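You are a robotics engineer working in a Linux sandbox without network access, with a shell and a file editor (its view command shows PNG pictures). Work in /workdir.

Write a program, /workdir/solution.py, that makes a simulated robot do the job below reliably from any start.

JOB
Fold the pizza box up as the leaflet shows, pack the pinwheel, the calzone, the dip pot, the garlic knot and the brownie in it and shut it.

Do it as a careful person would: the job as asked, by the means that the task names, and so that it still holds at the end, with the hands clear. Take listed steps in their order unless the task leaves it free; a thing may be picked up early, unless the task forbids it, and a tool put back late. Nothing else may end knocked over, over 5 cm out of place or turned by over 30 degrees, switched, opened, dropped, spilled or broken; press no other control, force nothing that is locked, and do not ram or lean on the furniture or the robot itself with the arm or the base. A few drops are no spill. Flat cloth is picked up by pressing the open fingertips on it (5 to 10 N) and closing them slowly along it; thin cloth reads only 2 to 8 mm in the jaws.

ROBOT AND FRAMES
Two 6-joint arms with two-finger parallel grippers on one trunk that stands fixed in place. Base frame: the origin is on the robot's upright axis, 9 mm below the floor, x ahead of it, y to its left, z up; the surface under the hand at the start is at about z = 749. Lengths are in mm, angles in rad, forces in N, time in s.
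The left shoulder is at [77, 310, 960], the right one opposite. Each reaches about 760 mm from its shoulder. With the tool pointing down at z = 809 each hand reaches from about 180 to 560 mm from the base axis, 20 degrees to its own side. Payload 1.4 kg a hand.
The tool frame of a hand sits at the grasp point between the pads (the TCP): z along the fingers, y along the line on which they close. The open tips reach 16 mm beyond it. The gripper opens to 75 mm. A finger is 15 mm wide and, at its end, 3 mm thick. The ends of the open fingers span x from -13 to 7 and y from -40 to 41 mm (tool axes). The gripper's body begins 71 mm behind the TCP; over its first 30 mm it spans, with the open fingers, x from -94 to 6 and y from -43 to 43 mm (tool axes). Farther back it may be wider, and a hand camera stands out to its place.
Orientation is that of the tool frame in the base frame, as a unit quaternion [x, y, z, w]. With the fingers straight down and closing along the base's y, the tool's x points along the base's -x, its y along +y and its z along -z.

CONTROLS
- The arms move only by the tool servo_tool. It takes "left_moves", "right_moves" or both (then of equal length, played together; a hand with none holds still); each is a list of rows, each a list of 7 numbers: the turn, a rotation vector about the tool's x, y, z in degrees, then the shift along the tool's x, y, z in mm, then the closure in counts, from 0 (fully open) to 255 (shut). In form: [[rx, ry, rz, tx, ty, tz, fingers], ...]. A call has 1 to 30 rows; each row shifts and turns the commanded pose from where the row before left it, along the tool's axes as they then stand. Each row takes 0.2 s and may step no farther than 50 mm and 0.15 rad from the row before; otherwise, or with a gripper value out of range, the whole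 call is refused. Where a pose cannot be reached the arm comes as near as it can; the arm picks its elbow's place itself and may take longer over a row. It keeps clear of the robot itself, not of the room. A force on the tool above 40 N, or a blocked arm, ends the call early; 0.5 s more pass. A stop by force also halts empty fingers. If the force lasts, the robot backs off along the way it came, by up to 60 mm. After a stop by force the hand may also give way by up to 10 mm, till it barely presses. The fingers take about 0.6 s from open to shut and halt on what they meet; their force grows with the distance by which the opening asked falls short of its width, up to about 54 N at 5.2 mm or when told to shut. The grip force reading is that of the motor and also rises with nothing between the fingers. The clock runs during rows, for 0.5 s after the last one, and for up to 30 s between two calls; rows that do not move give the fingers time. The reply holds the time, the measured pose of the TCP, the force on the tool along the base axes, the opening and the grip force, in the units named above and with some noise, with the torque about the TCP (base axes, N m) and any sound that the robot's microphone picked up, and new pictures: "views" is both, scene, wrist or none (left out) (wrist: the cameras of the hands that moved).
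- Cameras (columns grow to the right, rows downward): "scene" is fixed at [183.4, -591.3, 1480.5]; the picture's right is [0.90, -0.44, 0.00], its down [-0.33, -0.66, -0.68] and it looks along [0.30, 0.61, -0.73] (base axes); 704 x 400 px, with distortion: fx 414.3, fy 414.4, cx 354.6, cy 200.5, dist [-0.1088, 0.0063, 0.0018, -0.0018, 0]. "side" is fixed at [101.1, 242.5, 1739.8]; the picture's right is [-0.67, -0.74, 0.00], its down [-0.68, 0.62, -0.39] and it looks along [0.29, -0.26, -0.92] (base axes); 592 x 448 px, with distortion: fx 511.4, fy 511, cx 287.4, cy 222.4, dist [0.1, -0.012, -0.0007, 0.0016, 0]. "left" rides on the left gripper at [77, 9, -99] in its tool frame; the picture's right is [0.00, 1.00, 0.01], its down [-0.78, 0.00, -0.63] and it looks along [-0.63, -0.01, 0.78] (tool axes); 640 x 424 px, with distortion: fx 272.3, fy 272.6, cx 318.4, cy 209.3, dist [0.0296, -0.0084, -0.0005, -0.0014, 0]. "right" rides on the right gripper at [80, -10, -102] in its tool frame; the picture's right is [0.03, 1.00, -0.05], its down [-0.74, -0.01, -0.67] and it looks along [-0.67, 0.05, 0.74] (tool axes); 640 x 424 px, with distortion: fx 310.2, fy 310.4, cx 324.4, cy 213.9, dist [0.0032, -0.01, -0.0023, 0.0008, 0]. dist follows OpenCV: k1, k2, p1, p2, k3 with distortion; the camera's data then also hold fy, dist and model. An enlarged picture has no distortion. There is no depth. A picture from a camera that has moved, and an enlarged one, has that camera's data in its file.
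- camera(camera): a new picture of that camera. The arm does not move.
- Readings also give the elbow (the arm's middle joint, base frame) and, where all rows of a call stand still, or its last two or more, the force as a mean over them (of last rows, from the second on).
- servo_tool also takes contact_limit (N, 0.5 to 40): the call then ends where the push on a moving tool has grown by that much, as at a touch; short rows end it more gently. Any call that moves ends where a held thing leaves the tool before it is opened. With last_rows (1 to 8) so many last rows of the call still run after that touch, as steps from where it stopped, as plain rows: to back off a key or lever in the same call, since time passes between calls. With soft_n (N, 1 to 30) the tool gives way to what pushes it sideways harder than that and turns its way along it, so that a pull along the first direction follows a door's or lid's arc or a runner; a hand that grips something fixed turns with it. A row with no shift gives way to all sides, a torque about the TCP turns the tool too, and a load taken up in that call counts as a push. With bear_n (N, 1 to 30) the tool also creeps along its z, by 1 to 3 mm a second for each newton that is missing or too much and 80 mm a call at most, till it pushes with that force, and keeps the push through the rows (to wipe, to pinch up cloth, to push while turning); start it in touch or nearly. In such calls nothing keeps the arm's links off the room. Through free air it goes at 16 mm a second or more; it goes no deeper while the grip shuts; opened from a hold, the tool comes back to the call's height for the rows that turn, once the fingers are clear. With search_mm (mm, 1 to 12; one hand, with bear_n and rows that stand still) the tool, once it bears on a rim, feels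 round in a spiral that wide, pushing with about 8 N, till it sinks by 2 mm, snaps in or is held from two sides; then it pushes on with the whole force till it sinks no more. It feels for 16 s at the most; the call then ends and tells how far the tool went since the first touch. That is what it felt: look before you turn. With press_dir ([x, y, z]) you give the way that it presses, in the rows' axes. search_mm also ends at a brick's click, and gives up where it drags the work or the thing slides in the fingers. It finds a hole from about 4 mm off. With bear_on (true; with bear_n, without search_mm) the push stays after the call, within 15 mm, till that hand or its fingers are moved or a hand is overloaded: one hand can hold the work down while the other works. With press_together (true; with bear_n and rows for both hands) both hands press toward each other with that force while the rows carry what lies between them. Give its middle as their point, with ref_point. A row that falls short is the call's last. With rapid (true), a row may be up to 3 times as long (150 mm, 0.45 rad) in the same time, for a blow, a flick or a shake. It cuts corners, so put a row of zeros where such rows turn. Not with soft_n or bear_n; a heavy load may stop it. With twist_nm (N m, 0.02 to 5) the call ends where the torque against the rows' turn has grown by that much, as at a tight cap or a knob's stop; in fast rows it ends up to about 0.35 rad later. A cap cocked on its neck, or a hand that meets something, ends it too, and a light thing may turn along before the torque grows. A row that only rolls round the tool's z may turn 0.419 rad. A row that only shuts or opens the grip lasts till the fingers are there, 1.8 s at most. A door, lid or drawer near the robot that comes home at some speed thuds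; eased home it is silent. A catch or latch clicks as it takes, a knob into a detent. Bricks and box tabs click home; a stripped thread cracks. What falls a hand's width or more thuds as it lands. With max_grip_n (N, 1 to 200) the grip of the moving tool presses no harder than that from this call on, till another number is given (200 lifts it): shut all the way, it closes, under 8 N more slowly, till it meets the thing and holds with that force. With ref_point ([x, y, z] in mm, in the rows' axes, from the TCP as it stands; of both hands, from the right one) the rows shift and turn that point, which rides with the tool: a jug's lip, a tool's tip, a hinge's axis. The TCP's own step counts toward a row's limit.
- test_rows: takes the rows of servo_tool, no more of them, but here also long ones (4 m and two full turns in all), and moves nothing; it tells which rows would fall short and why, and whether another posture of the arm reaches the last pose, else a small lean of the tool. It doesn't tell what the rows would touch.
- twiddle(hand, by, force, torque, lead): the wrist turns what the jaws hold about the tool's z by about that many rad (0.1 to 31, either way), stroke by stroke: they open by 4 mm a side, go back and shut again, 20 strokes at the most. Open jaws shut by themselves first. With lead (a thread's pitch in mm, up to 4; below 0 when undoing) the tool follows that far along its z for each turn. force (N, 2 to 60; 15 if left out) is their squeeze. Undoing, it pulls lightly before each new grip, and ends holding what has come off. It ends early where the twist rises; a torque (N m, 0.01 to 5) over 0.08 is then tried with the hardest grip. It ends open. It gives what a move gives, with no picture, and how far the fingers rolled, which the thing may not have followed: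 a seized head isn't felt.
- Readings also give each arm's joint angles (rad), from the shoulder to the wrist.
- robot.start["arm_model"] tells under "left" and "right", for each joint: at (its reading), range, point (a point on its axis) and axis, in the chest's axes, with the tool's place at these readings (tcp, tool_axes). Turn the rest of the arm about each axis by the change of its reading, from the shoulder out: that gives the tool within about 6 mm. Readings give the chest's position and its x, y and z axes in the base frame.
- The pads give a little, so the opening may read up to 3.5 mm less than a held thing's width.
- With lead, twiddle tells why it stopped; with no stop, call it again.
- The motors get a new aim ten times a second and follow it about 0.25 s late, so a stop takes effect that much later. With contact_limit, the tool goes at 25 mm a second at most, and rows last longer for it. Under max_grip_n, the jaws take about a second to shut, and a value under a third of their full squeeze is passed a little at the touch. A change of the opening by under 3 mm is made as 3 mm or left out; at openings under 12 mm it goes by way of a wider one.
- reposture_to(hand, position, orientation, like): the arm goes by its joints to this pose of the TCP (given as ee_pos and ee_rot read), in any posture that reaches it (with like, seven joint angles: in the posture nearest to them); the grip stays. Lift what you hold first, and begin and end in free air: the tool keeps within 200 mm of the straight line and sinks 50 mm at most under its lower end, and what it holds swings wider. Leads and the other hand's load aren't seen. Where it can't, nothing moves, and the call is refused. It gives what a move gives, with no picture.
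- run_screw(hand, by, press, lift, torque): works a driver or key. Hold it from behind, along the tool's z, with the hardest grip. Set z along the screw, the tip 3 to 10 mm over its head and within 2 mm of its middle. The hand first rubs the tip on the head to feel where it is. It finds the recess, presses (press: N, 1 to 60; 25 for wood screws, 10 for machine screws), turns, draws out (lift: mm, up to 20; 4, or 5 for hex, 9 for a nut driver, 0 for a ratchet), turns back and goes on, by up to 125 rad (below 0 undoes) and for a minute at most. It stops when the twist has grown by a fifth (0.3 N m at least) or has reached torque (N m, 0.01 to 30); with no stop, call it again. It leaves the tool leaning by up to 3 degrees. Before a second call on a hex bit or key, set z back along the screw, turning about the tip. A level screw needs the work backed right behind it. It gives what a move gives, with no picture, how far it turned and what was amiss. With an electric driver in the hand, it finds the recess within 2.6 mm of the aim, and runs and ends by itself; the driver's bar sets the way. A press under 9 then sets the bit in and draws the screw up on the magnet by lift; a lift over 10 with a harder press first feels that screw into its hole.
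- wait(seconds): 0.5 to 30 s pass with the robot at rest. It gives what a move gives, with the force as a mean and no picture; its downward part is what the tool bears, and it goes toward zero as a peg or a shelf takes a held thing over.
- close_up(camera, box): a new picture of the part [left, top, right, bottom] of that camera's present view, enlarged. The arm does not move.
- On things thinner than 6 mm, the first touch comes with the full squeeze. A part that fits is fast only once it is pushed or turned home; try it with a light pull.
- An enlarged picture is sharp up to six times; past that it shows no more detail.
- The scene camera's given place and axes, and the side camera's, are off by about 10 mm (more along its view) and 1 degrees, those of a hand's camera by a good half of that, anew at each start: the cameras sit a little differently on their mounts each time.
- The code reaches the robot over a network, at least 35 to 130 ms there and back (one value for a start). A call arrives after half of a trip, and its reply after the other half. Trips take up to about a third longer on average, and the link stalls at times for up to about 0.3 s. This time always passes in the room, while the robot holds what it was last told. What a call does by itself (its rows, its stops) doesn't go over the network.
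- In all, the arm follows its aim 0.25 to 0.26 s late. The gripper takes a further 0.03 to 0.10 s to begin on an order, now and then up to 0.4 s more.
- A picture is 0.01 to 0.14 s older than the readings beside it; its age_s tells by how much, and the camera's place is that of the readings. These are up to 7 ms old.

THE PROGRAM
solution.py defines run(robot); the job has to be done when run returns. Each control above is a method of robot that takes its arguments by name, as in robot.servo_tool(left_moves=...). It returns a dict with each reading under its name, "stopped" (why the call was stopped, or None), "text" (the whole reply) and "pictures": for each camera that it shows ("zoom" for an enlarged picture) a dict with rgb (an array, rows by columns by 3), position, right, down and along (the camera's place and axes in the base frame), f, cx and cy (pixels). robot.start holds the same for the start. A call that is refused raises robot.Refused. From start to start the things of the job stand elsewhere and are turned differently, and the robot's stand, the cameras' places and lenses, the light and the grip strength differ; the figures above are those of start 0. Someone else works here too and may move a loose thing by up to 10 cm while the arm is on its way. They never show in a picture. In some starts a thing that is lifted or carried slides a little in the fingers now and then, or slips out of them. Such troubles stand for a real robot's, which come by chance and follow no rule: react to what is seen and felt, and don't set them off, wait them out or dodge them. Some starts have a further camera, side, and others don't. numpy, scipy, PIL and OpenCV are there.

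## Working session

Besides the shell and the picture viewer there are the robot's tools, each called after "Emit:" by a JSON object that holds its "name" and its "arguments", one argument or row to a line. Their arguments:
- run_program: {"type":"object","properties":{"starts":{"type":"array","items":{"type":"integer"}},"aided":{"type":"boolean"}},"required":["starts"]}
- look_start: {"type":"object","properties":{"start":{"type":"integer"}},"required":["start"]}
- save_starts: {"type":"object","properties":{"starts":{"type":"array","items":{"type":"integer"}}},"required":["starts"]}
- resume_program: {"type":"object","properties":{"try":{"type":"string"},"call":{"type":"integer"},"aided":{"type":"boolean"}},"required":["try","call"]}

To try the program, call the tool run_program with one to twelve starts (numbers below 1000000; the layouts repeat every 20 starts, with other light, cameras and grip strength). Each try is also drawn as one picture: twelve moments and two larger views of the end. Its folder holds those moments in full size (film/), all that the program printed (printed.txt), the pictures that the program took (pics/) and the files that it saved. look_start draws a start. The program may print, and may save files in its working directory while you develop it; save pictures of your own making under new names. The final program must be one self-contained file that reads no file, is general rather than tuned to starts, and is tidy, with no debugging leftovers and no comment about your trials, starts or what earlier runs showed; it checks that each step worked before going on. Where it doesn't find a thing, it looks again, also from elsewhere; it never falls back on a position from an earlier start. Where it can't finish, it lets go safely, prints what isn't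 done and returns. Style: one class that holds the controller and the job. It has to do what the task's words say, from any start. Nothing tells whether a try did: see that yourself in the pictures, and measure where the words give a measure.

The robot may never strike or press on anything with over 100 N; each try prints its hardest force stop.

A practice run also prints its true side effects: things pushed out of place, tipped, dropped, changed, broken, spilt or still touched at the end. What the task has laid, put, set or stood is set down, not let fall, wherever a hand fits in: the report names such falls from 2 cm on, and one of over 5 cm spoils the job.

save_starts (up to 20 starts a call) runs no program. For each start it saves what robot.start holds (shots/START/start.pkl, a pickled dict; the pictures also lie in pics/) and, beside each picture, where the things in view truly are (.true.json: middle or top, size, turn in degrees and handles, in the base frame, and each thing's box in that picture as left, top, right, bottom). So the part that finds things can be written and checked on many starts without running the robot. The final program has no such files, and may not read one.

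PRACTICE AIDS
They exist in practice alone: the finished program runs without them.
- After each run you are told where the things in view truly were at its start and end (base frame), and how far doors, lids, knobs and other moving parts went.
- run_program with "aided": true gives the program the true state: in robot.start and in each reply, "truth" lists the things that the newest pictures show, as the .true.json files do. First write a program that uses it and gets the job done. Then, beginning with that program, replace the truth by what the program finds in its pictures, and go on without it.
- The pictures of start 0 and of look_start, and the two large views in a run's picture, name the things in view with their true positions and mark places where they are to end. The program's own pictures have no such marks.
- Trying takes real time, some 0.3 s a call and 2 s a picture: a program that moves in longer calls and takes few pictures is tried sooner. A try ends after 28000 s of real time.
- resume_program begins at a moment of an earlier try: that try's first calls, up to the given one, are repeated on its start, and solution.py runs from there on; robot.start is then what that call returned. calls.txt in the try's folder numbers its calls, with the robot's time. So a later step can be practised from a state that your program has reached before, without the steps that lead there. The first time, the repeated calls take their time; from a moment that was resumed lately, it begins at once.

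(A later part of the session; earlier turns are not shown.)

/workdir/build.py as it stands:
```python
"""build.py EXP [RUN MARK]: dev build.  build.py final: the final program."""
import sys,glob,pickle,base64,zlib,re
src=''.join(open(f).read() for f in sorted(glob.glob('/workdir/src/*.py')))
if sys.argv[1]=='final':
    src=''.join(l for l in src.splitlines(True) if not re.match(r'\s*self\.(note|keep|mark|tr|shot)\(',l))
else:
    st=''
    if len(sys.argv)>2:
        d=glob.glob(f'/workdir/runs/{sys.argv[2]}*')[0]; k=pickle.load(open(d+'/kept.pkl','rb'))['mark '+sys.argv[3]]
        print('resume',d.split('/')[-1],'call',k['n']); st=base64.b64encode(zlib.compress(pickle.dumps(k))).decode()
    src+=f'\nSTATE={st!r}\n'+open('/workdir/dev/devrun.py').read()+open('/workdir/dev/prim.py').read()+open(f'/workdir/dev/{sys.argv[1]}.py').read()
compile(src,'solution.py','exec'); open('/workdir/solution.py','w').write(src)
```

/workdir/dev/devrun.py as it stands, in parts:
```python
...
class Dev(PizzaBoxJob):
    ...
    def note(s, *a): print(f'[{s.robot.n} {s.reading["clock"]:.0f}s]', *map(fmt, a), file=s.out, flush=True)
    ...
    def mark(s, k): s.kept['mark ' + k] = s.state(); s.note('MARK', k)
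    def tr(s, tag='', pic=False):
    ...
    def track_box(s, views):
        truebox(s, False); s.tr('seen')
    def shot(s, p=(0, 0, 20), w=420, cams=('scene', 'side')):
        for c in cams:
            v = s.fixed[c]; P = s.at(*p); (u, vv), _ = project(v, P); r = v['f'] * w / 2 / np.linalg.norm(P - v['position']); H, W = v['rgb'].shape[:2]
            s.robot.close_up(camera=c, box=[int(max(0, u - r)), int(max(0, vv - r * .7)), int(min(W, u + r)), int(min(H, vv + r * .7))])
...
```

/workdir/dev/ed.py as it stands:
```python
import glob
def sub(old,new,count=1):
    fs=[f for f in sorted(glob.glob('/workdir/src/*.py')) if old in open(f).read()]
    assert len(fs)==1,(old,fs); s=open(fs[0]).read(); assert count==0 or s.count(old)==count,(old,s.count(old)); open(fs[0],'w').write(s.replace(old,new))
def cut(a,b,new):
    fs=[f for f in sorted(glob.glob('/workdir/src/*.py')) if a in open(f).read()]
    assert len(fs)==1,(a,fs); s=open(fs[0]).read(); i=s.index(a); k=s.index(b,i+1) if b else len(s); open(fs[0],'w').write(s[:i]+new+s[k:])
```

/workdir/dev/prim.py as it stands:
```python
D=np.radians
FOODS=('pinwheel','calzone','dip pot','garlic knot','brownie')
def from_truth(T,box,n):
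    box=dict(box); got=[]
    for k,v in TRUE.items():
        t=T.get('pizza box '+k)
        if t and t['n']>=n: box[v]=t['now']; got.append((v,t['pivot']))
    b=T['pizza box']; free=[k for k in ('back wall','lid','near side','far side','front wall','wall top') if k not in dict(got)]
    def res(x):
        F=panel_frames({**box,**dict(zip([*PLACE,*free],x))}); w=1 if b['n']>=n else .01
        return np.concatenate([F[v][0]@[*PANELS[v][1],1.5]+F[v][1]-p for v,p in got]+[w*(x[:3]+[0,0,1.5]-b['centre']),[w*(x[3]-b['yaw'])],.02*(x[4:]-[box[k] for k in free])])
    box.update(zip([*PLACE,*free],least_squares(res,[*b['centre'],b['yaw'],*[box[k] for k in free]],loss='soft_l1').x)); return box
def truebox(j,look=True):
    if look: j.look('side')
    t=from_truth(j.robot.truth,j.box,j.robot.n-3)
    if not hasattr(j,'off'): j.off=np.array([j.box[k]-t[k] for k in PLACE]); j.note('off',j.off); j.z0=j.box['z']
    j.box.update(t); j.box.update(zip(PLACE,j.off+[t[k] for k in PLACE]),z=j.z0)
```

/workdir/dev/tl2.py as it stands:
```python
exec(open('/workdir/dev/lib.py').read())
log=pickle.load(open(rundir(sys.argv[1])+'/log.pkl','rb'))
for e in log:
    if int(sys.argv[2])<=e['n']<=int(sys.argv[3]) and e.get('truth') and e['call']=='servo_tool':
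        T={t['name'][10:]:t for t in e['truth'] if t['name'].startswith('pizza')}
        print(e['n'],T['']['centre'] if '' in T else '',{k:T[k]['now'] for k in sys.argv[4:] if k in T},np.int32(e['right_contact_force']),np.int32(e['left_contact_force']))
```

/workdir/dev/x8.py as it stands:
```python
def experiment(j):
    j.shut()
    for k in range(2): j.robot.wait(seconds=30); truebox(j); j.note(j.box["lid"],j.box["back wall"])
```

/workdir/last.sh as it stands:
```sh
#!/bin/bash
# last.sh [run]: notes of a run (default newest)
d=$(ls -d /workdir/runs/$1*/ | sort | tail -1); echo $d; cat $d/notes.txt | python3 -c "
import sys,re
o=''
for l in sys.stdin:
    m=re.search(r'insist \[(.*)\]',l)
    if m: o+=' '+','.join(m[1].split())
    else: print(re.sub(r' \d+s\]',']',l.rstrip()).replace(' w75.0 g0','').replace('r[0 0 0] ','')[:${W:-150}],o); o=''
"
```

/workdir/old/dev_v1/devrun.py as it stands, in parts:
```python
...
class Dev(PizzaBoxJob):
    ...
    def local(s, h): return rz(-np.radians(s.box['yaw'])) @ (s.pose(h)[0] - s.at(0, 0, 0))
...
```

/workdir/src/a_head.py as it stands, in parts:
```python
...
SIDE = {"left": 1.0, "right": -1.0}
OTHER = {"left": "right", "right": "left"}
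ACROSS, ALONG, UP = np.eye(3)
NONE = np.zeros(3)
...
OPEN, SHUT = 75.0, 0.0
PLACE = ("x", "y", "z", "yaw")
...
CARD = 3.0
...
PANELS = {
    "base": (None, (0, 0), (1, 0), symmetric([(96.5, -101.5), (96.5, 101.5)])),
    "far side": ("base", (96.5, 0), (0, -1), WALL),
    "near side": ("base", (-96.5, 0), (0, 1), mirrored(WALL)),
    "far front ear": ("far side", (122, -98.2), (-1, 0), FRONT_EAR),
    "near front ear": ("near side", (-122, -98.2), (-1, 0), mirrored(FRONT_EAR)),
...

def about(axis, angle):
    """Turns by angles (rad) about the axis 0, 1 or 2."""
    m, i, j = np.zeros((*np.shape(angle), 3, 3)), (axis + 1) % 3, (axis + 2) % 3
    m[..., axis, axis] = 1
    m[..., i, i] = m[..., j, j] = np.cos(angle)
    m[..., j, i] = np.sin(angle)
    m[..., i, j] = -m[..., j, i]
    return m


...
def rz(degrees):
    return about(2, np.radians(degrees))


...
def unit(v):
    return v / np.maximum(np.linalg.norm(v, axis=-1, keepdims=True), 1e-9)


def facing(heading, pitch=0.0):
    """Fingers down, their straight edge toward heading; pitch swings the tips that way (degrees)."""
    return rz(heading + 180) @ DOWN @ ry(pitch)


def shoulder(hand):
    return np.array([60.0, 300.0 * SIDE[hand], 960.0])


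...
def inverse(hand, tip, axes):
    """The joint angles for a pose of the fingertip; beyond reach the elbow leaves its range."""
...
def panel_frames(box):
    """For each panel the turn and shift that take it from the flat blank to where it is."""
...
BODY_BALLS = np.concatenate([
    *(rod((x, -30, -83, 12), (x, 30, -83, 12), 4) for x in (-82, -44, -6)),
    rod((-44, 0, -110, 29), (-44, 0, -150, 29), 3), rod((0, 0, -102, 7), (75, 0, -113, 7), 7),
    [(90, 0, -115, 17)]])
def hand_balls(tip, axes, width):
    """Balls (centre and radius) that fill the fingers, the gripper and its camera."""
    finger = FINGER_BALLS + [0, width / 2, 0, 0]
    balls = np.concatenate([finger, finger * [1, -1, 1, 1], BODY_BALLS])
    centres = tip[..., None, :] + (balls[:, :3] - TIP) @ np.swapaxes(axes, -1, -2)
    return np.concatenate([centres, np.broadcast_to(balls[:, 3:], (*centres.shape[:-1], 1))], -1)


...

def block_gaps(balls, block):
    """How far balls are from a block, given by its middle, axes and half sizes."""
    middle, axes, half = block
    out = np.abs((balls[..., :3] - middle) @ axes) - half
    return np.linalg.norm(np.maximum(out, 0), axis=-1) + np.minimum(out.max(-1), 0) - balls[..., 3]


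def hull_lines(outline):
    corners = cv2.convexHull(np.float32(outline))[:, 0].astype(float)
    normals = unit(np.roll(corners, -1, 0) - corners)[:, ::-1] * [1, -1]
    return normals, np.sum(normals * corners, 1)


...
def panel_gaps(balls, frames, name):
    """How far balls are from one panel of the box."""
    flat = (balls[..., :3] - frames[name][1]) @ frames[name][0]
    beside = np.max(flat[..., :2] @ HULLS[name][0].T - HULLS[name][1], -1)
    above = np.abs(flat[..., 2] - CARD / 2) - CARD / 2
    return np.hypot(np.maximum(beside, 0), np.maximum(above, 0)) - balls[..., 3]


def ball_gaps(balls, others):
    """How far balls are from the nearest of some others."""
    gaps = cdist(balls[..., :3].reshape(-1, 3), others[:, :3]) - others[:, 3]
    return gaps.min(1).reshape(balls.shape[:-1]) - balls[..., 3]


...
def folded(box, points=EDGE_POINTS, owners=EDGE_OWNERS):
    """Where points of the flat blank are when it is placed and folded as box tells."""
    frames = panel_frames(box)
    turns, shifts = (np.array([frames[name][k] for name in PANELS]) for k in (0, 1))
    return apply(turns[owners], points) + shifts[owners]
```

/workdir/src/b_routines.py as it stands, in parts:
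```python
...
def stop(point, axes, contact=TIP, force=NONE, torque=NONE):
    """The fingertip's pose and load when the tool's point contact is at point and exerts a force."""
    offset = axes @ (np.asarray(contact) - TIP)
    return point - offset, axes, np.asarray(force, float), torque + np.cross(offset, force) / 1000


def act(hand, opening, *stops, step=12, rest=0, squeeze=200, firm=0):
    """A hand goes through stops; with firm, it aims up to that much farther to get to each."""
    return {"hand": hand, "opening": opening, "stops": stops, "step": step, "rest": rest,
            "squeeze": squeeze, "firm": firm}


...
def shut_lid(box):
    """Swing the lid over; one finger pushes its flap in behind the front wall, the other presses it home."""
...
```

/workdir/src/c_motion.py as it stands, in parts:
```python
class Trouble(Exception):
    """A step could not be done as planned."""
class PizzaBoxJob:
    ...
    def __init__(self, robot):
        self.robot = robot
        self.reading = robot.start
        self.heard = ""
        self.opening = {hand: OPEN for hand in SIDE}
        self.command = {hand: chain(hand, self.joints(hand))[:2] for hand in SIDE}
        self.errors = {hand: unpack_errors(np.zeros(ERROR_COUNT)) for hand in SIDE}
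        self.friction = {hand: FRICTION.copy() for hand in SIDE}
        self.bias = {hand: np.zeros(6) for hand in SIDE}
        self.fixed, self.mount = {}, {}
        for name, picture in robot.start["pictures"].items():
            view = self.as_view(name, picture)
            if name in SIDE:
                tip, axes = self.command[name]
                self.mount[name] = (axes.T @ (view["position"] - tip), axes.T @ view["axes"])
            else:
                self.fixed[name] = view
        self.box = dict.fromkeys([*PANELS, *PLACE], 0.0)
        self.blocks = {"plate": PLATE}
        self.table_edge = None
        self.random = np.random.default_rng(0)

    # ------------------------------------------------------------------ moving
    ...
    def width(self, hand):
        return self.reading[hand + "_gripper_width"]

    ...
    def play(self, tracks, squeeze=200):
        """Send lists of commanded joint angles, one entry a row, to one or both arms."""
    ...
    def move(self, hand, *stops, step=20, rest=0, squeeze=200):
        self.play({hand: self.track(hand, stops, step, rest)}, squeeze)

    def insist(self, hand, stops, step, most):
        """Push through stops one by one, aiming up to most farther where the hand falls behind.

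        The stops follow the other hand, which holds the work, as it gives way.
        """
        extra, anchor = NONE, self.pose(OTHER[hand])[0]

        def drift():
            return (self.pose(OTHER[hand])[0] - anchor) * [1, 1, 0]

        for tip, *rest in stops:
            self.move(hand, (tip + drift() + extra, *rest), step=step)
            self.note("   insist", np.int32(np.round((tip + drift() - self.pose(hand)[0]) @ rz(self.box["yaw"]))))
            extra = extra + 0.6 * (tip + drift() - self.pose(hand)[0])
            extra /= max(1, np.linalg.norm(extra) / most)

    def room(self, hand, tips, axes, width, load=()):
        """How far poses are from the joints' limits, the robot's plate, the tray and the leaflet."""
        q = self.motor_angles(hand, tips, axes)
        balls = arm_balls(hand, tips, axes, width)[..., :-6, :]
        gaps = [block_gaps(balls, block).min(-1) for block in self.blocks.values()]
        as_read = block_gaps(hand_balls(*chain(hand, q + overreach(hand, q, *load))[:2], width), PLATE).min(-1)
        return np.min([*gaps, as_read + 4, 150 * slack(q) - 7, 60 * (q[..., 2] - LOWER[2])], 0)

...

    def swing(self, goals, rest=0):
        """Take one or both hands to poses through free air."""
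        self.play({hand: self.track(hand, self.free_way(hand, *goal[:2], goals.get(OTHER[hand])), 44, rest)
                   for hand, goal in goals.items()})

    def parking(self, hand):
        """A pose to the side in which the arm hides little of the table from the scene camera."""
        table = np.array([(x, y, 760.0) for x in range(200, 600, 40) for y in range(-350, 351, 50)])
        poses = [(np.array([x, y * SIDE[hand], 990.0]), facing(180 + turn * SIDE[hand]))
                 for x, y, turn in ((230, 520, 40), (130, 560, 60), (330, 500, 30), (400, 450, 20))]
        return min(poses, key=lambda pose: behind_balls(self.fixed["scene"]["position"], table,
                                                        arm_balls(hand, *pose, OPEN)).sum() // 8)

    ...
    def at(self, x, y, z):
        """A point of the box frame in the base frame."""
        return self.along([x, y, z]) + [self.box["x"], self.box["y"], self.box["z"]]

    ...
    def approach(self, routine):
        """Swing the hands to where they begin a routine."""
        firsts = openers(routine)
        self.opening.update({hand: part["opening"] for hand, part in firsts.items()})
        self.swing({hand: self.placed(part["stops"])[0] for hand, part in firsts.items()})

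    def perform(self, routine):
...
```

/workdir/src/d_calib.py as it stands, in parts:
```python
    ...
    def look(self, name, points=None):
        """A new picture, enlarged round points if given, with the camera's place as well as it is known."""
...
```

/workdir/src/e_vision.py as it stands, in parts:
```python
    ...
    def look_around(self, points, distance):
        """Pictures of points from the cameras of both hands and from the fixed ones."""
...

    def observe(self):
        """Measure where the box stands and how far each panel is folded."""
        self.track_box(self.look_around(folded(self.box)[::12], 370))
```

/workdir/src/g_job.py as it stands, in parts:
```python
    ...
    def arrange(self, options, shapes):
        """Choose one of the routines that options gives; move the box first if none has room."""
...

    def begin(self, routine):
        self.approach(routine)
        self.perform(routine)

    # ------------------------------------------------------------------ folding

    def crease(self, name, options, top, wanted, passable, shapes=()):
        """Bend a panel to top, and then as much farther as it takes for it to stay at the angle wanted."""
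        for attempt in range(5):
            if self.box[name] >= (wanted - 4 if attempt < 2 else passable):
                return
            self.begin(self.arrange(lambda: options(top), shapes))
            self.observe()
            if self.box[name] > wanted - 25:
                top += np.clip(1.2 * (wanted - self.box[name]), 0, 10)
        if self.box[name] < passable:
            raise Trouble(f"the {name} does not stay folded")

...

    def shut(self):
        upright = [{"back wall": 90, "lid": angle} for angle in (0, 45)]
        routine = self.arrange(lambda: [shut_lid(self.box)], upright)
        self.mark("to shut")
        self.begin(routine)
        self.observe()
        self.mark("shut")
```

View /tmp/m.png

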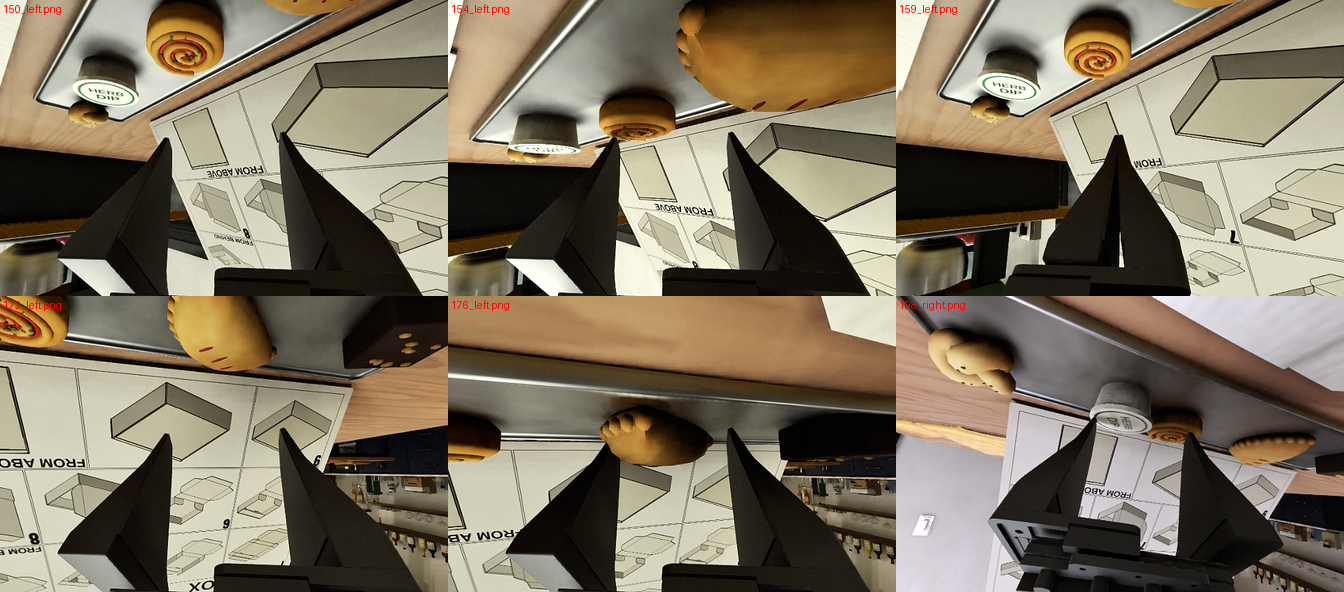

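```bash
cd /workdir && cat > /tmp/e.py <<'EOF'
exec(open('/workdir/dev/ed.py').read())
sub('''

def about(axis, angle):''','''

def ring(radius, z, first=0, last=360, count=17):
    angles = np.radians(np.linspace(first, last, count))
    return np.stack([radius * np.cos(angles), radius * np.sin(angles), np.full(count, z)], 1)


# The food: points on the surface of each piece, from the middle of its foot. It is gripped along y.
FOOD = {
    "pinwheel": np.r_[ring(24, 0), ring(25.5, 8), ring(24, 16), ring(19, 19)],
    "calzone": np.r_[ring(37, 2, -10, 190), ring(36, 8, -10, 190), ring(29, 16, -8, 188), ring(14, 23) + [0, 12, 0]] - [0, 15, 0],
    "dip pot": np.r_[ring(22, 0), ring(26, 19), ring(26, 21.5)],
    "garlic knot": np.r_[ring(16, 0), ring(21, 9), ring(17, 17), ring(7, 24)],
    "brownie": np.r_[ring(31, 0, 45, 315, 4), ring(31, 22, 45, 315, 4)],
}
SYMMETRY = {"calzone": 180, "brownie": 90}
GENTLE = 4.5


def about(axis, angle):''')
sub('''def block_gaps(balls, block):''','''def food_points(name, piece):
    """The surface of a piece of food that is given by its x, y, z, yaw and scale."""
    return piece[..., None, :3] + piece[..., 4, None, None] * FOOD[name] @ np.swapaxes(rz(piece[..., 3]), -1, -2)


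def food_balls(name, piece):
    """Balls that fill a piece of food."""
    normals, limits = hull_lines(FOOD[name][:, :2])
    spokes = ring(1, 0, 0, 337.5, 16)
    reach = np.min((limits - 11) / np.maximum(spokes[:, :2] @ normals.T, 1e-6), 1, keepdims=True)
    centres = np.r_[spokes * reach, [NONE]] + 13 * UP
    centres = piece[..., None, :3] + piece[..., 4, None, None] * centres @ np.swapaxes(rz(piece[..., 3]), -1, -2)
    return np.concatenate([centres, np.full((*centres.shape[:-1], 1), 11.0)], -1)


def block_gaps(balls, block):''')
sub('''        self.table_edge = None
''','''        self.table_edge = None
        self.food = {}
''')
sub('''    def swing(self, goals, rest=0):''','''    def swing(self, goals, rest=0, squeeze=200):''')
sub('''                   for hand, goal in goals.items()})''','''                   for hand, goal in goals.items()}, squeeze)''')
sub('''    def begin(self, routine):
        self.approach(routine)
        self.perform(routine)
''','''    def begin(self, routine):
        """Go to the start of a routine and perform it, unless the box has been moved meanwhile."""
        self.approach(routine)
        self.confirm_box()
        self.perform(routine)
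''')
sub('''    def observe(self):''','''    def confirm_box(self):
        """Check from where the hands are that the box still stands where it was seen."""
        before = dict(self.box)
        self.track_box([self.look(name) for name in (*SIDE, "scene")])
        if np.max(np.linalg.norm(folded({**before, **{k: self.box[k] for k in PLACE}}) - folded(before), axis=1)) > 10:
            raise Trouble("the box has been moved")
        self.box = before

    def observe(self):''')
cut('''    def shut(self):''',None,'''    # ------------------------------------------------------------------ packing

    def packed(self, name):
        return name in self.food and np.max(np.abs(self.local(self.food[name][:3])[:2])) < 80

    def elbow_room(self, name, tips, axes, width):
        """How far the hand is from the table, the box and all the food but name."""
        balls, frames = hand_balls(tips, axes, width), panel_frames(self.box)
        gaps = [panel_gaps(balls, frames, panel).min(-1) for panel in PANELS if panel != "base"]
        gaps += [ball_gaps(balls, food_balls(other, piece)).min(-1) for other, piece in self.food.items() if other != name]
        body = balls[..., -len(BODY_BALLS):, :]
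        return np.min([*gaps, np.min(body[..., 2] - body[..., 3], -1) - self.box["z"] - 10], 0)

    def grip_width(self, name):
        return np.ptp(FOOD[name][:, 1]) * self.food[name][4]

    def grip_point(self, name, axes):
        return self.food[name][:3] + 4 * UP + (axes @ [2, 0, 8]) * [1, 1, 0]

    def best_grip(self, name, hand, pitch):
        """The best heading at which a hand takes a piece of food, and its merit."""
        headings = np.arange(0, 360, 4.0)
        axes, opening = facing(headings, pitch), min(OPEN, self.grip_width(name) + 22)
        tips, period = self.grip_point(name, axes), SYMMETRY.get(name, 1)
        gaps = [self.room(hand, tips + back * retreat(axes), axes, opening, apart="tray") for back in (0, 75)]
        gaps += [self.elbow_room(name, tips + back * retreat(axes), axes, opening) for back in (0, 20, 45)]
        gaps = np.min(gaps, 0)
        askew = np.abs((headings - self.food[name][3] + period / 2) % period - period / 2)
        merits = np.minimum(gaps, 14) + 6 * np.minimum(gaps - 4, 0) - askew * period / 270
        return merits.max(), headings[merits.argmax()]

    def best_place(self, name, hand, heading, pitch):
        """The pose that sets a piece down as far toward a free corner of the box as there is room, and its merit."""
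        x, y, turn = np.mgrid[-64:65:4.0, -64:65:4.0, 0:360:15.0].reshape(3, -1)
        turn += (self.box["yaw"] - heading) % 15
        piece, period = self.food[name], SYMMETRY.get(name, 1)
        yaw = heading + np.round((piece[3] - heading) / period) * period
        spots = np.c_[x, y, np.full(len(x), CARD)] @ rz(self.box["yaw"]).T + self.at(0, 0, 0)
        pieces = np.c_[spots, yaw + turn, np.full(len(x), piece[4])]
        extent = np.abs(self.local(food_points(name, pieces))[..., :2] - [0, 2]).max(1)
        gaps = 86 - extent.max(1)
        for other in self.food.keys() - {name}:
            gaps = np.minimum(gaps, ball_gaps(food_balls(name, pieces), food_balls(other, self.food[other])).min(1))
        outward_merit = (np.abs(x) + np.abs(y - 2)) / 8 * (sum(map(self.packed, FOOD)) < len(FOOD) - 1)
        few = np.argsort(-2 * np.minimum(gaps, 5) - outward_merit - self.random.uniform(0, 3, len(x)))[:1500]
        axes = facing(heading + turn[few], pitch)
        tips = spots[few] + self.grip_point(name, axes) - piece[:3] + UP
        opening = self.grip_width(name) + 9
        gaps = np.min([gaps[few], self.elbow_room(name, tips, axes, opening),
                       *(self.room(hand, tips + rise * UP, axes, opening) - 2 for rise in (0, 75))], 0)
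        merits = 0.2 * np.minimum(gaps, 12) + np.minimum(gaps - 5, 0) + 5 * np.minimum(gaps - 1, 0) + outward_merit[few]
        best = merits.argmax()
        return merits[best], gaps[best], (tips[best], axes[best]), pieces[few[best]]

    def plan_fetch(self, name):
        """The hand, the grip and the place for a piece of food."""
        grips = [(merit + pitch / 5, hand, heading, pitch) for hand in SIDE for pitch in (-5, -18, -28, -36, -44, -50)
                 for merit, heading in [self.best_grip(name, hand, pitch)]]
        plans = []
        for merit, hand, heading, pitch in sorted(grips, reverse=True)[:5]:
            if not plans or merit + 15 > max(plan[0] for plan in plans):
                more, gap, pose, piece = self.best_place(name, hand, heading, pitch)
                plans.append((merit + more, gap, hand, facing(heading, pitch), pose, piece))
                self.note("  plan", name, hand, heading, pitch, merit, more, gap, self.local(piece[:3]))
        return max(plans, key=lambda plan: plan[0])

    def take(self, name, hand, axes):
        """Close in on a piece of food under the hand's camera, grip it gently and lift it."""
        self.opening[hand] = min(OPEN, self.grip_width(name) + 22)
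        self.swing({hand: (self.grip_point(name, axes) + 75 * retreat(axes), axes), OTHER[hand]: self.parking(OTHER[hand])}, rest=2)
        for back in (38, 0):
            before = self.food[name]
            if not self.spot(name, [self.look(hand)]) or np.linalg.norm(self.food[name][:2] - before[:2]) > 14:
                self.move(hand, (self.pose(hand)[0] + 50 * UP, axes))
                raise Trouble(f"the {name} has been moved")
            self.insist(hand, [(self.grip_point(name, axes) + (back + more) * retreat(axes), axes) for more in (22, 10, 0, 0)], 10, 8)
        tip = self.grip_point(name, axes)
        self.note("  at grip", self.pose(hand)[0] - tip)
        self.opening[hand] = SHUT
        self.play({hand: [inverse(hand, *self.command[hand])] * 9}, GENTLE)
        self.note("  gripped", self.width(hand), self.grip_width(name))
        self.move(hand, (tip + 15 * UP, axes), (tip + 30 * UP + 50 * retreat(axes), axes), step=12, squeeze=GENTLE)

    def holds(self, name, hand):
        return self.width(hand) > 0.45 * self.grip_width(name)

    def fetch(self, name):
        """Take a piece of food and set it down in the box."""
        _, gap, hand, axes, (tip, turn), piece = self.plan_fetch(name)
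        if gap < -3:
            raise Trouble(f"there is no room for the {name} in the box")
        self.take(name, hand, axes)
        if self.holds(name, hand):
            self.swing({hand: (tip + 75 * UP, turn)}, rest=1, squeeze=GENTLE)
        if not self.holds(name, hand):
            raise Trouble(f"the {name} has slipped from the fingers")
        self.track_box([self.look(hand), self.look("scene")])
        self.insist(hand, [(tip + rise * UP, turn) for rise in (58, 45, 25, 10, 0)], 10, 7, GENTLE)
        self.note("  at place", self.pose(hand)[0] - tip, self.width(hand))
        self.opening[hand] = min(OPEN, max(self.width(hand) + 11, self.grip_width(name) + 5))
        self.play({hand: [inverse(hand, *self.command[hand])] * 3})
        self.move(hand, (tip + 75 * UP, turn), step=12, rest=1)
        self.food[name] = piece
        self.spot(name, [self.look(hand)])

    def find_food(self):
        """Look at the tray and into the box, and find every piece of food."""
        middle, axes, half = self.blocks["tray"]
        tray = middle + np.array([(x, y, 0) for x in (-1, 1) for y in np.linspace(-1, 1, 7)]) * half @ axes.T
        views = self.observe() + self.look_around(tray, 330)
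        self.search_food(views)

    def pack(self):
        self.arrange(lambda: [[act(hand, OPEN, stop((x, 0, 8), facing(180, -20))) for x in (-20, 50)] for hand in SIDE], [])
        for _ in range(8):
            self.find_food()
            if all(map(self.packed, FOOD)):
                return
            try:
                for name in FOOD:
                    if name in self.food and not self.packed(name):
                        self.fetch(name)
            except Trouble as trouble:
                self.note("TROUBLE", trouble)
                self.let_go()
        raise Trouble("not packed: " + ", ".join(name for name in FOOD if not self.packed(name)))

    def let_go(self):
        """Take the load off both hands, open them and lift them clear of the box."""
        for hand in SIDE:
            with suppress(Trouble):
                tip, axes = self.pose(hand)
                self.move(hand, (tip, axes), rest=1, squeeze=GENTLE)
                self.opening[hand] = min(OPEN, self.width(hand) + 20)
                self.move(hand, (tip, axes), (tip, axes), (tip + max(self.box["z"] + 110 - tip[2], 0) * UP, axes))

    # ------------------------------------------------------------------ shutting

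    def shut(self):
        upright = [{"back wall": 90, "lid": angle} for angle in (0, 45)]
        self.mark("to shut")
        self.crease("lid", lambda _: [shut_lid(self.box)], 90, 91, 85, upright)
        self.mark("shut")
''')
sub('''        self.track_box(self.look_around(folded(self.box)[::12], 370))
''','''        views = self.look_around(folded(self.box)[::12], 370)
        self.track_box(views)
        return views
''')
sub('''    def insist(self, hand, stops, step, most):''','''    def insist(self, hand, stops, step, most, squeeze=200):''')
sub('''(tip + drift() + extra, *rest), step=step)''','''(tip + drift() + extra, *rest), step=step, squeeze=squeeze)''')
sub('''    def room(self, hand, tips, axes, width, load=()):''','''    def room(self, hand, tips, axes, width, load=(), apart=None):''')
sub('''        gaps = [block_gaps(balls, block).min(-1) for block in self.blocks.values()]''','''        gaps = [block_gaps(balls, block).min(-1) for name, block in self.blocks.items() if name != apart]''')
sub('''def shoulder(hand):''','''def retreat(axes):
    """The direction between straight up and back along the fingers."""
    return unit(0.4 * UP - axes[..., 2])


def shoulder(hand):''')
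sub('''            self.begin(self.arrange(lambda: options(top), shapes))
            self.observe()
''','''            routine = self.arrange(lambda: options(top), shapes)
            try:
                self.begin(routine)
            except Trouble as trouble:
                self.note("TROUBLE", trouble)
                self.let_go()
            self.observe()
''')
EOF
python3 /tmp/e.py
python3 - <<'EOF'
s=open('/workdir/dev/devrun.py').read()
s=s.replace('''    def shot(s, p''','''    def true_food(s, k):
        t = s.robot.truth[k]; c = np.array(t['centre']) + s.off[:3]
        return np.array([c[0], c[1], t['foot_top_z'][0] + s.off[2], t['yaw'], t['size'][1] / np.ptp(FOOD[k][:, 1])])
    def spot(s, name, views):
        old = s.food[name]; s.food[name] = s.true_food(name); s.note('  spot', s.food[name][:3] - old[:3], s.robot.truth[name].get('tilt')); return True
    def search_food(s, views):
        s.food = {k: s.true_food(k) for k in FOOD}; s.note('food', {k[:3]: np.int32(s.local(v[:3])) for k, v in s.food.items()})
    def shot(s, p''')
s=s.replace("truebox(s, False); s.tr('seen')","truebox(s, False, len(views))\n        if len(views) > 3: s.tr('seen')")
open('/workdir/dev/devrun.py','w').write(s)
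s=open('/workdir/dev/prim.py').read()
s=s.replace("def truebox(j,look=True):\n    if look: j.look('side')","def truebox(j,look=True,k=4):\n    if look: j.look(list(j.fixed)[-1])").replace("j.robot.n-3)","j.robot.n-k+1)")
open('/workdir/dev/prim.py','w').write(s)
EOF
echo 'def experiment(j):
    j.food={}; j.pack(); j.shut()' > dev/x8.py; python3 build.py x8 050 "to shut"
```

```text
resume 050_start17 call 861
```

Emit:
{"name": "resume_program", "arguments": {
  "try": "050_start17",
  "call": 861,
  "aided": true
}}

```text
start 17: the program ran to its end; ended at 1463 s after 553 calls; force stops 0; side effects: none; picture: runs/053_start17/film.png
truly, at the start (base frame, mm): pizza box middle [318.0, -88.0, 743.0], turned 9.0 degrees; pinwheel middle [575.0, 180.0, 755.0], turned -11.0 degrees; pizza box inside top [318.0, -87.0, 744.0], turned 9.0 degrees; calzone middle [586.0, 101.0, 757.0], turned -172.0 degrees; dip pot middle [591.0, 16.0, 756.0], turned -133.0 degrees; garlic knot middle [577.0, -58.0, 757.0], turned 151.0 degrees; brownie middle [587.0, -131.0, 757.0], turned 176.0 degrees; pizza box front wall middle [338.0, -214.0, 743.0], turned to -0.0 degrees (shut 90.0, open 0.0); pizza box left side middle [197.0, -108.0, 743.0], turned to 0.0 degrees (shut 90.0, open 0.0); pizza box wall top middle [343.0, -243.0, 743.0], turned to -0.0 degrees (shut 90.0, open 0.0); pizza box left front ear middle [218.0, -234.0, 743.0], turned to -0.0 degrees (shut 90.0, open 0.0); pizza box right side middle [439.0, -69.0, 743.0], turned to 0.0 degrees (shut 90.0, open 0.0); pizza box inner wall middle [347.0, -271.0, 743.0], turned to 0.0 degrees (shut 90.0, open 0.0); pizza box back wall middle [298.0, 37.0, 743.0], turned to -0.0 degrees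 (shut 90.0, open 0.0); pizza box right front ear middle [459.0, -195.0, 743.0], turned to -0.0 degrees (shut 90.0, open 0.0); pizza box lid middle [278.0, 158.0, 743.0], turned to 0.0 degrees (shut 90.0, open 0.0)
truly, at the end (base frame, mm): pizza box middle [356.0, -264.0, 743.0], turned -9.0 degrees; pinwheel middle [312.0, -213.0, 754.0], turned 18.0 degrees; pizza box inside top [357.0, -263.0, 744.0], turned -9.0 degrees; calzone middle [410.0, -225.0, 756.0], turned -165.0 degrees; dip pot middle [395.0, -332.0, 755.0], turned 127.0 degrees; garlic knot middle [317.0, -197.0, 776.0], turned -168.0 degrees; brownie middle [338.0, -284.0, 756.0], turned -159.0 degrees; pizza box lid flap middle [383.0, -99.0, 982.0], turned to 56.6 degrees (shut 90.0, open 0.0); pizza box left lid wing middle [287.0, -110.0, 881.0], turned to 88.5 degrees (shut 90.0, open 0.0); pizza box lid middle [382.0, -106.0, 873.0], turned to 31.7 degrees (shut 90.0, open 0.0); pizza box right lid wing middle [475.0, -140.0, 881.0], turned to 73.9 degrees (shut 90.0, open 0.0); pizza box left back ear middle [305.0, -155.0, 769.0], turned to 86.1 degrees (shut 90.0, open 0.0); pizza box left side middle [261.0, -249.0, 769.0], turned to 89.3 degrees (shut 90.0, open 0.0); pizza box back wall middle [375.0, -146.0, 761.0], turned to 44.9 degrees (shut 90.0, open 0.0); pizza box wall top middle [341.0, -362.0, 795.0], turned to 80.6 degrees (shut 90.0, open 0.0); pizza box right back ear middle [440.0, -177.0, 769.0], turned to 87.0 degrees (shut 90.0, open 0.0)
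truly, parts that move: pizza box front wall turns from 90 (shut) to 0 (open) degrees: -0 at the start, -0 to 90.5 on the way, 89.5 at the end; pizza box left side turns from 90 (shut) to 0 (open) degrees: 0 at the start, 0 to 89.5 on the way, 89.3 at the end; pizza box wall top turns from 90 (shut) to 0 (open) degrees: -0 at the start, -0 to 81.2 on the way, 80.6 at the end; pizza box left front ear turns from 90 (shut) to 0 (open) degrees: -0 at the start, -0 to 90 on the way, 89.6 at the end; pizza box right side turns from 90 (shut) to 0 (open) degrees: 0 at the start, 0 to 88.9 on the way, 88.7 at the end; pizza box inner wall turns from 90 (shut) to 0 (open) degrees: 0 at the start, 0 to 99.6 on the way, 98.4 at the end; pizza box back wall turns from 90 (shut) to 0 (open) degrees: -0 at the start, -0 to 90.7 on the way, 44.9 at the end; pizza box right front ear turns from 90 (shut) to 0 (open) degrees: -0 at the start, -0 to 89.6 on the way, 89.6 at the end
```

```bash
cd /workdir && W=150 ./last.sh | cut -c1-150 | grep -v "w0.0"
```

```text
/workdir/runs/053_start17/
[861] margins [-37.0, 48.0] 
[867] seen | ns=90 nfe=90 nbe=84 wt=81 bw=22 lid=8 nw=89 fw=90 flap=56 X=374 Y=-175 YAW=2 
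[873] food {pin: [213 347   3], cal: [221 267   3], dip: [223 182   3], gar: [206 109   3], bro: [214  35   3]} 
[873]   plan pinwheel left 112.0 -18 10.4 14.1 6.73 [-52.  52.   3.] 
[876]   spot [0. 0. 0.] 0 
[885]   spot [0. 0. 0.] 0  -1,-3,-1 -2,-3,-1 -1,1,0 2,1,6
[893]   at grip [2.7 1.  4. ]  0,-1,3 0,-2,2 -2,0,-5 -3,-1,-4
[895]   gripped 48.6 51.0 
[911]   at place [ 1.8 -4.2  4.4] 48.6  3,-2,3 1,1,0 2,-1,0 1,0,2 -2,4,-4
[916]   spot [ 2.6 -4.4  0.5] 0 
[916]   plan calzone left 148.0 -28 -18.3 12.8 7.66 [40. 52.  3.] 
[916]   plan calzone left 148.0 -36 -19.9 12.4 5.70 [-44. -44.   3.] 
[916]   plan calzone left 156.0 -44 -19.9 12.9 5.68 [ 48. -44.   3.] 
[919]   spot [3. 0. 0.] 0 
[928]   spot [0. 0. 0.] 0  2,2,2 -2,2,-2 0,0,1 2,-1,5
[936]   at grip [1.8 1.2 0.2]  2,-2,4 -4,0,-2 1,-2,-1 -2,-1,0
[938]   gripped 45.1 45.0 
[954]   at place [ 3.  -3.3  3.4] 45.1  5,0,1 -1,5,-5 3,-3,3 0,0,2 -3,3,-3
[959]   spot [ 9.5 -4.7 -0.5] 0 
[959]   plan dip pot right 232.0 -36 6.80 14.1 6.97 [ 52. -48.   3.] 
[959]   plan dip pot left 116.0 -36 6.80 13.3 5.15 [-44. -52.   3.] 
[964]   spot [ 3. -1.  0.] 0 
[973]   spot [0. 0. 0.] 0  6,1,5 1,0,0 -2,3,1 -3,0,-3
[981]   at grip [0.7 0.5 0.5]  2,3,4 0,2,-2 1,0,-1 -1,-1,-1
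[983]   gripped 52.2 54.0 
[999]   at place [-1.6 -0.5 -0.4] 52.2  5,0,3 0,-1,-1 2,0,0 -2,-1,-1 2,1,0
[1004]   spot [-1.1 -3.2 -0.5] 0 
[1004]   plan garlic knot right 236.0 -28 8.40 14.7 7.03 [-48.  60.   3.] 
[1007]   spot [1. 0. 0.] 0 
[1016]   spot [0. 0. 0.] 0  2,2,4 0,2,-1 1,0,1 0,-1,0
[1024]   at grip [1.  0.5 0.3]  1,3,1 1,1,1 1,1,1 -1,-1,0
[1026]   gripped 38.9 41.0 
[1042]   at place [-1.2  0.9 15.7] 39.3  4,3,1 -2,-1,-1 3,2,2 2,0,-7 1,-1,-16
[1047]   spot [ 0.5  2.3 19.5] 0 
[1047]   plan brownie right 176.0 -18 10.4 2.40 22.0 [-16. -20.   3.] 
[1047]   plan brownie right 176.0 -28 8.40 2.40 14.2 [-16. -40.   3.] 
[1047]   plan brownie right 176.0 -36 6.80 2.40 19.1 [-20. -24.   3.] 
[1047]   plan brownie right 264.0 -44 3.07 2.40 13.0 [-32. -20.   3.] 
[1050]   spot [ 1. -1.  0.] 0 
[1059]   spot [0. 0. 0.] 0  3,-3,-2 7,2,2 1,-2,2 -3,-1,1
[1067]   at grip [0.1 0.7 1.9]  2,-1,1 1,-2,3 2,-2,-1 0,-1,-2
[1069]   gripped 39.1 47.0 
[1085]   at place [-1.5 -1.1 -0.2] 39.1  5,4,2 1,0,0 3,2,1 -1,0,-1 1,1,0
[1090]   spot [ 0.3 -0.  -0.5] 0 
[1096] seen | front=90 iw=98 lid=6 fw=79 X=383 Y=-163 YAW=-4 
[1104] food {pin: [-50  46   2], cal: [47 45  2], dip: [ 48 -57   2], gar: [-48  65  22], bro: [-15 -20   2]} 
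[1104] MARK to shut 
[1104] margins [-34.5] 
[1104] move [ 383.5 -163.5  743.9   -4.1] by [-7.  -3.6  0.   4.4] 19.7 
[1113] R [-4 -98 21] e[-4 0 -1] w55.9 g0 | fs=89 ffe=90 
[1115] R [-4 -98 22] e[-4 0 0] w8.7 g51 | iw=99 
[1119] R [-2 -98 23] e[-2 0 1] w8.7 g51 | X=379 Y=-166 YAW=0 
[1121] R [1 -98 94] e[1 0 -3] w39.6 g0 | 
[1127] seen | 
[1127] margins [16.0] 
[1134] R [-5 -122 27] e[-5 -3 -3] r[0 1 0] w34.7 g0 | 
[1142] R [-4 -115 134] e[-4 -26 -13] r[-4 1 -1] w33.8 g0 | fbe=92 flap=73 X=392 Y=-215 TILT=0 
[1144] R [-1 -103 101] e[-1 -11 -4] r[-2 0 -1] w34.5 g0 | flap=93 
[1146] !! ['the left forearm leant on something, up to 6 N'] 
[1180] R [-7 -81 49] e[-7 -1 -4] r[-1 2 0] w34.7 g0 |  4,-5,-3 2,-2,-2 2,-5,-1 0,-2,-3 2,-2,-1 0,-2,-1 3,-4,-1 0,-4,-3 2,2,5 -1,10,7 1,4,3 1,2,1 0,3,2
[1182] R [-2 -108 124] e[-2 0 -3] r[-1 0 0] w34.7 g0 | 
[1190] seen | 
[1190] margins [-36.6] 
[1190] move [ 395.6 -218.6  743.9   -1.8] by [-19.   26.1   0.   -2.7] 20.2 
[1197] R [-3 -100 21] e[-3 -2 -1] w55.6 g0 | 
[1199] R [-3 -100 21] e[-3 -2 -1] w8.7 g51 | Y=-220 
[1203] R [-1 -100 21] e[-1 -2 -1] w8.7 g51 | X=379 Y=-194 YAW=-5 
[1205] R [-1 -100 94] e[-1 -2 -3] r[0 0 -1] w39.6 g0 | 
[1213] seen | 
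[1213] margins [16.0] 
[1220] R [-4 -123 29] e[-4 -3 0] w34.7 g0 | 
[1226] R [-7 -110 137] e[-7 -21 -10] r[-2 1 -1] w34.0 g0 | bw=85 flap=69 X=388 Y=-244 TILT=0 
[1228] R [-3 -101 101] e[-3 -9 -4] r[-2 0 0] w34.5 g0 | lid=45 flap=82 
[1230] !! ['the left forearm leant on something, up to 4 N'] 
[1264] R [-9 -76 51] e[-9 5 -2] r[0 1 0] w34.7 g0 | bw=54 lid=41  -2,-1,-3 9,-6,2 2,-4,-2 1,-3,-3 -2,-2,-4 3,-3,-1 -2,-5,-4 3,-6,-3 1,3,6 -1,9,7 1,5,4
[1266] R [-4 -106 124] e[-4 2 -3] w34.7 g0 | 
[1269] SHORT right hand would fall short: row 21, 22, 23, 24 (row 21: the arm would meet the other arm; short by 17.0 mm and 0.07 rad; another posture
[1270] SHORT right hand would fall short: row 28 (row 28: the arm would meet the other arm; short by 5.0 mm and 0.017 rad; another posture of the arm 
[1271] SHORT right hand would fall short: row 20, 21, 22, 23, 24 (row 20: the arm would meet the other arm; short by 12.0 mm and 0.07 rad; another pos
[1279] seen | 
[1279] margins [-36.6] 
[1279] move [ 389.3 -245.1  743.9   -7.5] by [-38.7  36.3   0.    1.5] 22.6 
[1286] R [-4 -97 19] e[-4 1 -3] w55.6 g0 | 
[1288] R [-4 -97 20] e[-4 1 -2] r[0 1 0] w8.7 g52 | 
[1292] R [-4 -99 21] e[-4 -1 -1] r[0 0 -1] w8.7 g51 | X=352 Y=-210 
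[1294] R [1 -98 94] e[1 0 -3] r[0 -1 0] w39.6 g0 | 
[1300] seen | bw=44 
[1300] margins [20.1] 
[1307] R [-5 -120 27] e[-5 -1 -3] w34.7 g0 | 
[1313] R [-5 -108 137] e[-5 -19 -10] r[-3 1 -1] w33.8 g0 | bw=84 flap=69 Y=-259 TILT=0 
[1315] R [-4 -99 100] e[-4 -7 -5] r[-2 0 0] w34.5 g0 | flap=77 
[1317] !! ['the left forearm leant on something, up to 4 N'] 
[1351] R [-9 -73 52] e[-9 8 -1] w34.7 g0 | bw=54 lid=42  -5,2,-2 12,-8,0 2,-5,-3 -2,-3,-4 2,-4,-1 1,-3,-2 -1,-4,-3 3,-5,-2 1,1,4 -5,9,6 4,4,5 -1,2,2 -
[1353] R [-3 -107 124] e[-3 0 -3] r[-1 0 0] w34.7 g0 | 
[1356] SHORT right hand would fall short: row 20, 21, 22, 23, 24 (row 20: the arm would meet the other arm; short by 19.0 mm and 0.087 rad; another po
[1357] SHORT right hand would fall short: row 23, 24, 25, 26, 27, 28 (row 23: the arm would meet the other arm; short by 14.0 mm and 0.07 rad; another
[1363] seen | bw=45 
[1363] margins [-36.6] 
[1363] move [ 362.5 -259.8  743.9   -8.6] by [-12.8  49.6   0.    2.3] 22.5 
[1370] R [-4 -97 21] e[-4 1 -1] w56.3 g0 | 
[1372] R [-5 -97 20] e[-5 1 -2] w8.7 g51 | 
[1376] R [-5 -101 22] e[-5 -3 0] w8.7 g51 | X=351 Y=-213 YAW=-7 
[1378] R [0 -99 94] e[0 -1 -3] r[0 -1 0] w39.6 g0 | 
[1386] seen | bw=44 
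[1386] margins [18.3] 
[1393] R [-6 -122 27] e[-6 -2 -3] w34.7 g0 | 
[1399] !! stopped in row 9 (right hand): the arm was blocked; the commanded pose is now the measured one 
[1399] TROUBLE stopped in row 9 (right hand): the arm was blocked; the commanded pose is now the measured one 
[1409] !! ['right hand out of reach, approached as far as the arm can: row 28 (row 28: the arm would meet the other arm; 
[1413] seen | bw=45 lid=32 Y=-264 TILT=0 
[1413] margins [-36.6] 
[1413] move [ 356.4 -264.7  743.9   -9.1] by [-23.7  50.2   0.    3.3] 21.5 
[1414] SHORT right hand would fall short: row 1 (row 1: the arm would meet the other arm; short by 26.0 mm and 0.087 rad; another posture of the arm r
[1414]     j.food={}; j.pack(); j.shut() 
    self.crease("lid", lambda _: [shut_lid(self.box)], 90, 91, 85, upright) 
    routine = self.arrange(lambda: options(top), shapes) 
    (self.carry if locked else self.slide)(here[0] + shifts[best]) 
    self.begin(gripping("right", FRONT_GRIP, leaning(0))) 
    self.approach(routine) 
    self.swing({hand: self.placed(part["stops"])[0] for hand, part in firsts.items()}) 
    self.play({hand: self.track(hand, self.free_way(hand, *goal[:2], goals.get(OTHER[hand])), 44, rest) 
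               for hand, goal in goals.items()}, squeeze) 
    raise Trouble(verdict[verdict.find("("):]) 
<run_path>.Trouble: (row 1: the arm would meet the other arm; short by 26.0 mm and 0.087 rad; another posture of the arm reaches the last pose) 
 
[1414] real 867.0 cpu 39.5 
```

```bash
cd /workdir && python3 dev/tl2.py 053 873 1096 'right lid wing' lid | sed "s/[':]//g; s/\.0//g; s/right lid wing/rw/" | cut -d'}' -f1 | awk '{k=$2$3; if(k!=p) print; p=k}'; ls runs/053_start17/film
```

```text
875 [374, -175, 743] {rw 89.9, lid 8.4
961 [384, -159, 743] {rw 78.7, lid 5.6
999 [384, -160, 743] {rw 78.7
1001 [383, -163, 743] {rw 78.7
00_907s.png
01_945s.png
02_1025s.png
03_1063s.png
04_1143s.png
05_1159s.png
06_1223s.png
07_1247s.png
08_1320s.png
09_1342s.png
10_1436s.png
11_1463s.png
```

```bash
cd /workdir && python3 - <<'EOF'
exec(open('/workdir/dev/lib.py').read())
for k in FOOD: b=food_balls(k,np.array([0,0,0,0,1.])); print(k,b[:,:2].min(0),b[:,:2].max(0))
print(hull_lines(FOOD['pinwheel'][:,:2])[1])
EOF
```

```text
pinwheel [ -1761186.59 -10999840.73] [10999840.73 10999840.73]
calzone [-25.17 -10.42] [25.17 10.93]
dip pot [ -1727316.58 -10999834.43] [10999834.43 10999834.43]
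garlic knot [ -2138593.69 -10999891.99] [10999891.99 10999891.99]
brownie [-10.92 -10.92] [10.92 10.92]
[25.01 25.01 25.01 25.01 25.01 25.01 25.01 25.01 25.01 25.01 25.01 25.01 25.01 25.01 25.01 25.01  0.  ]
```

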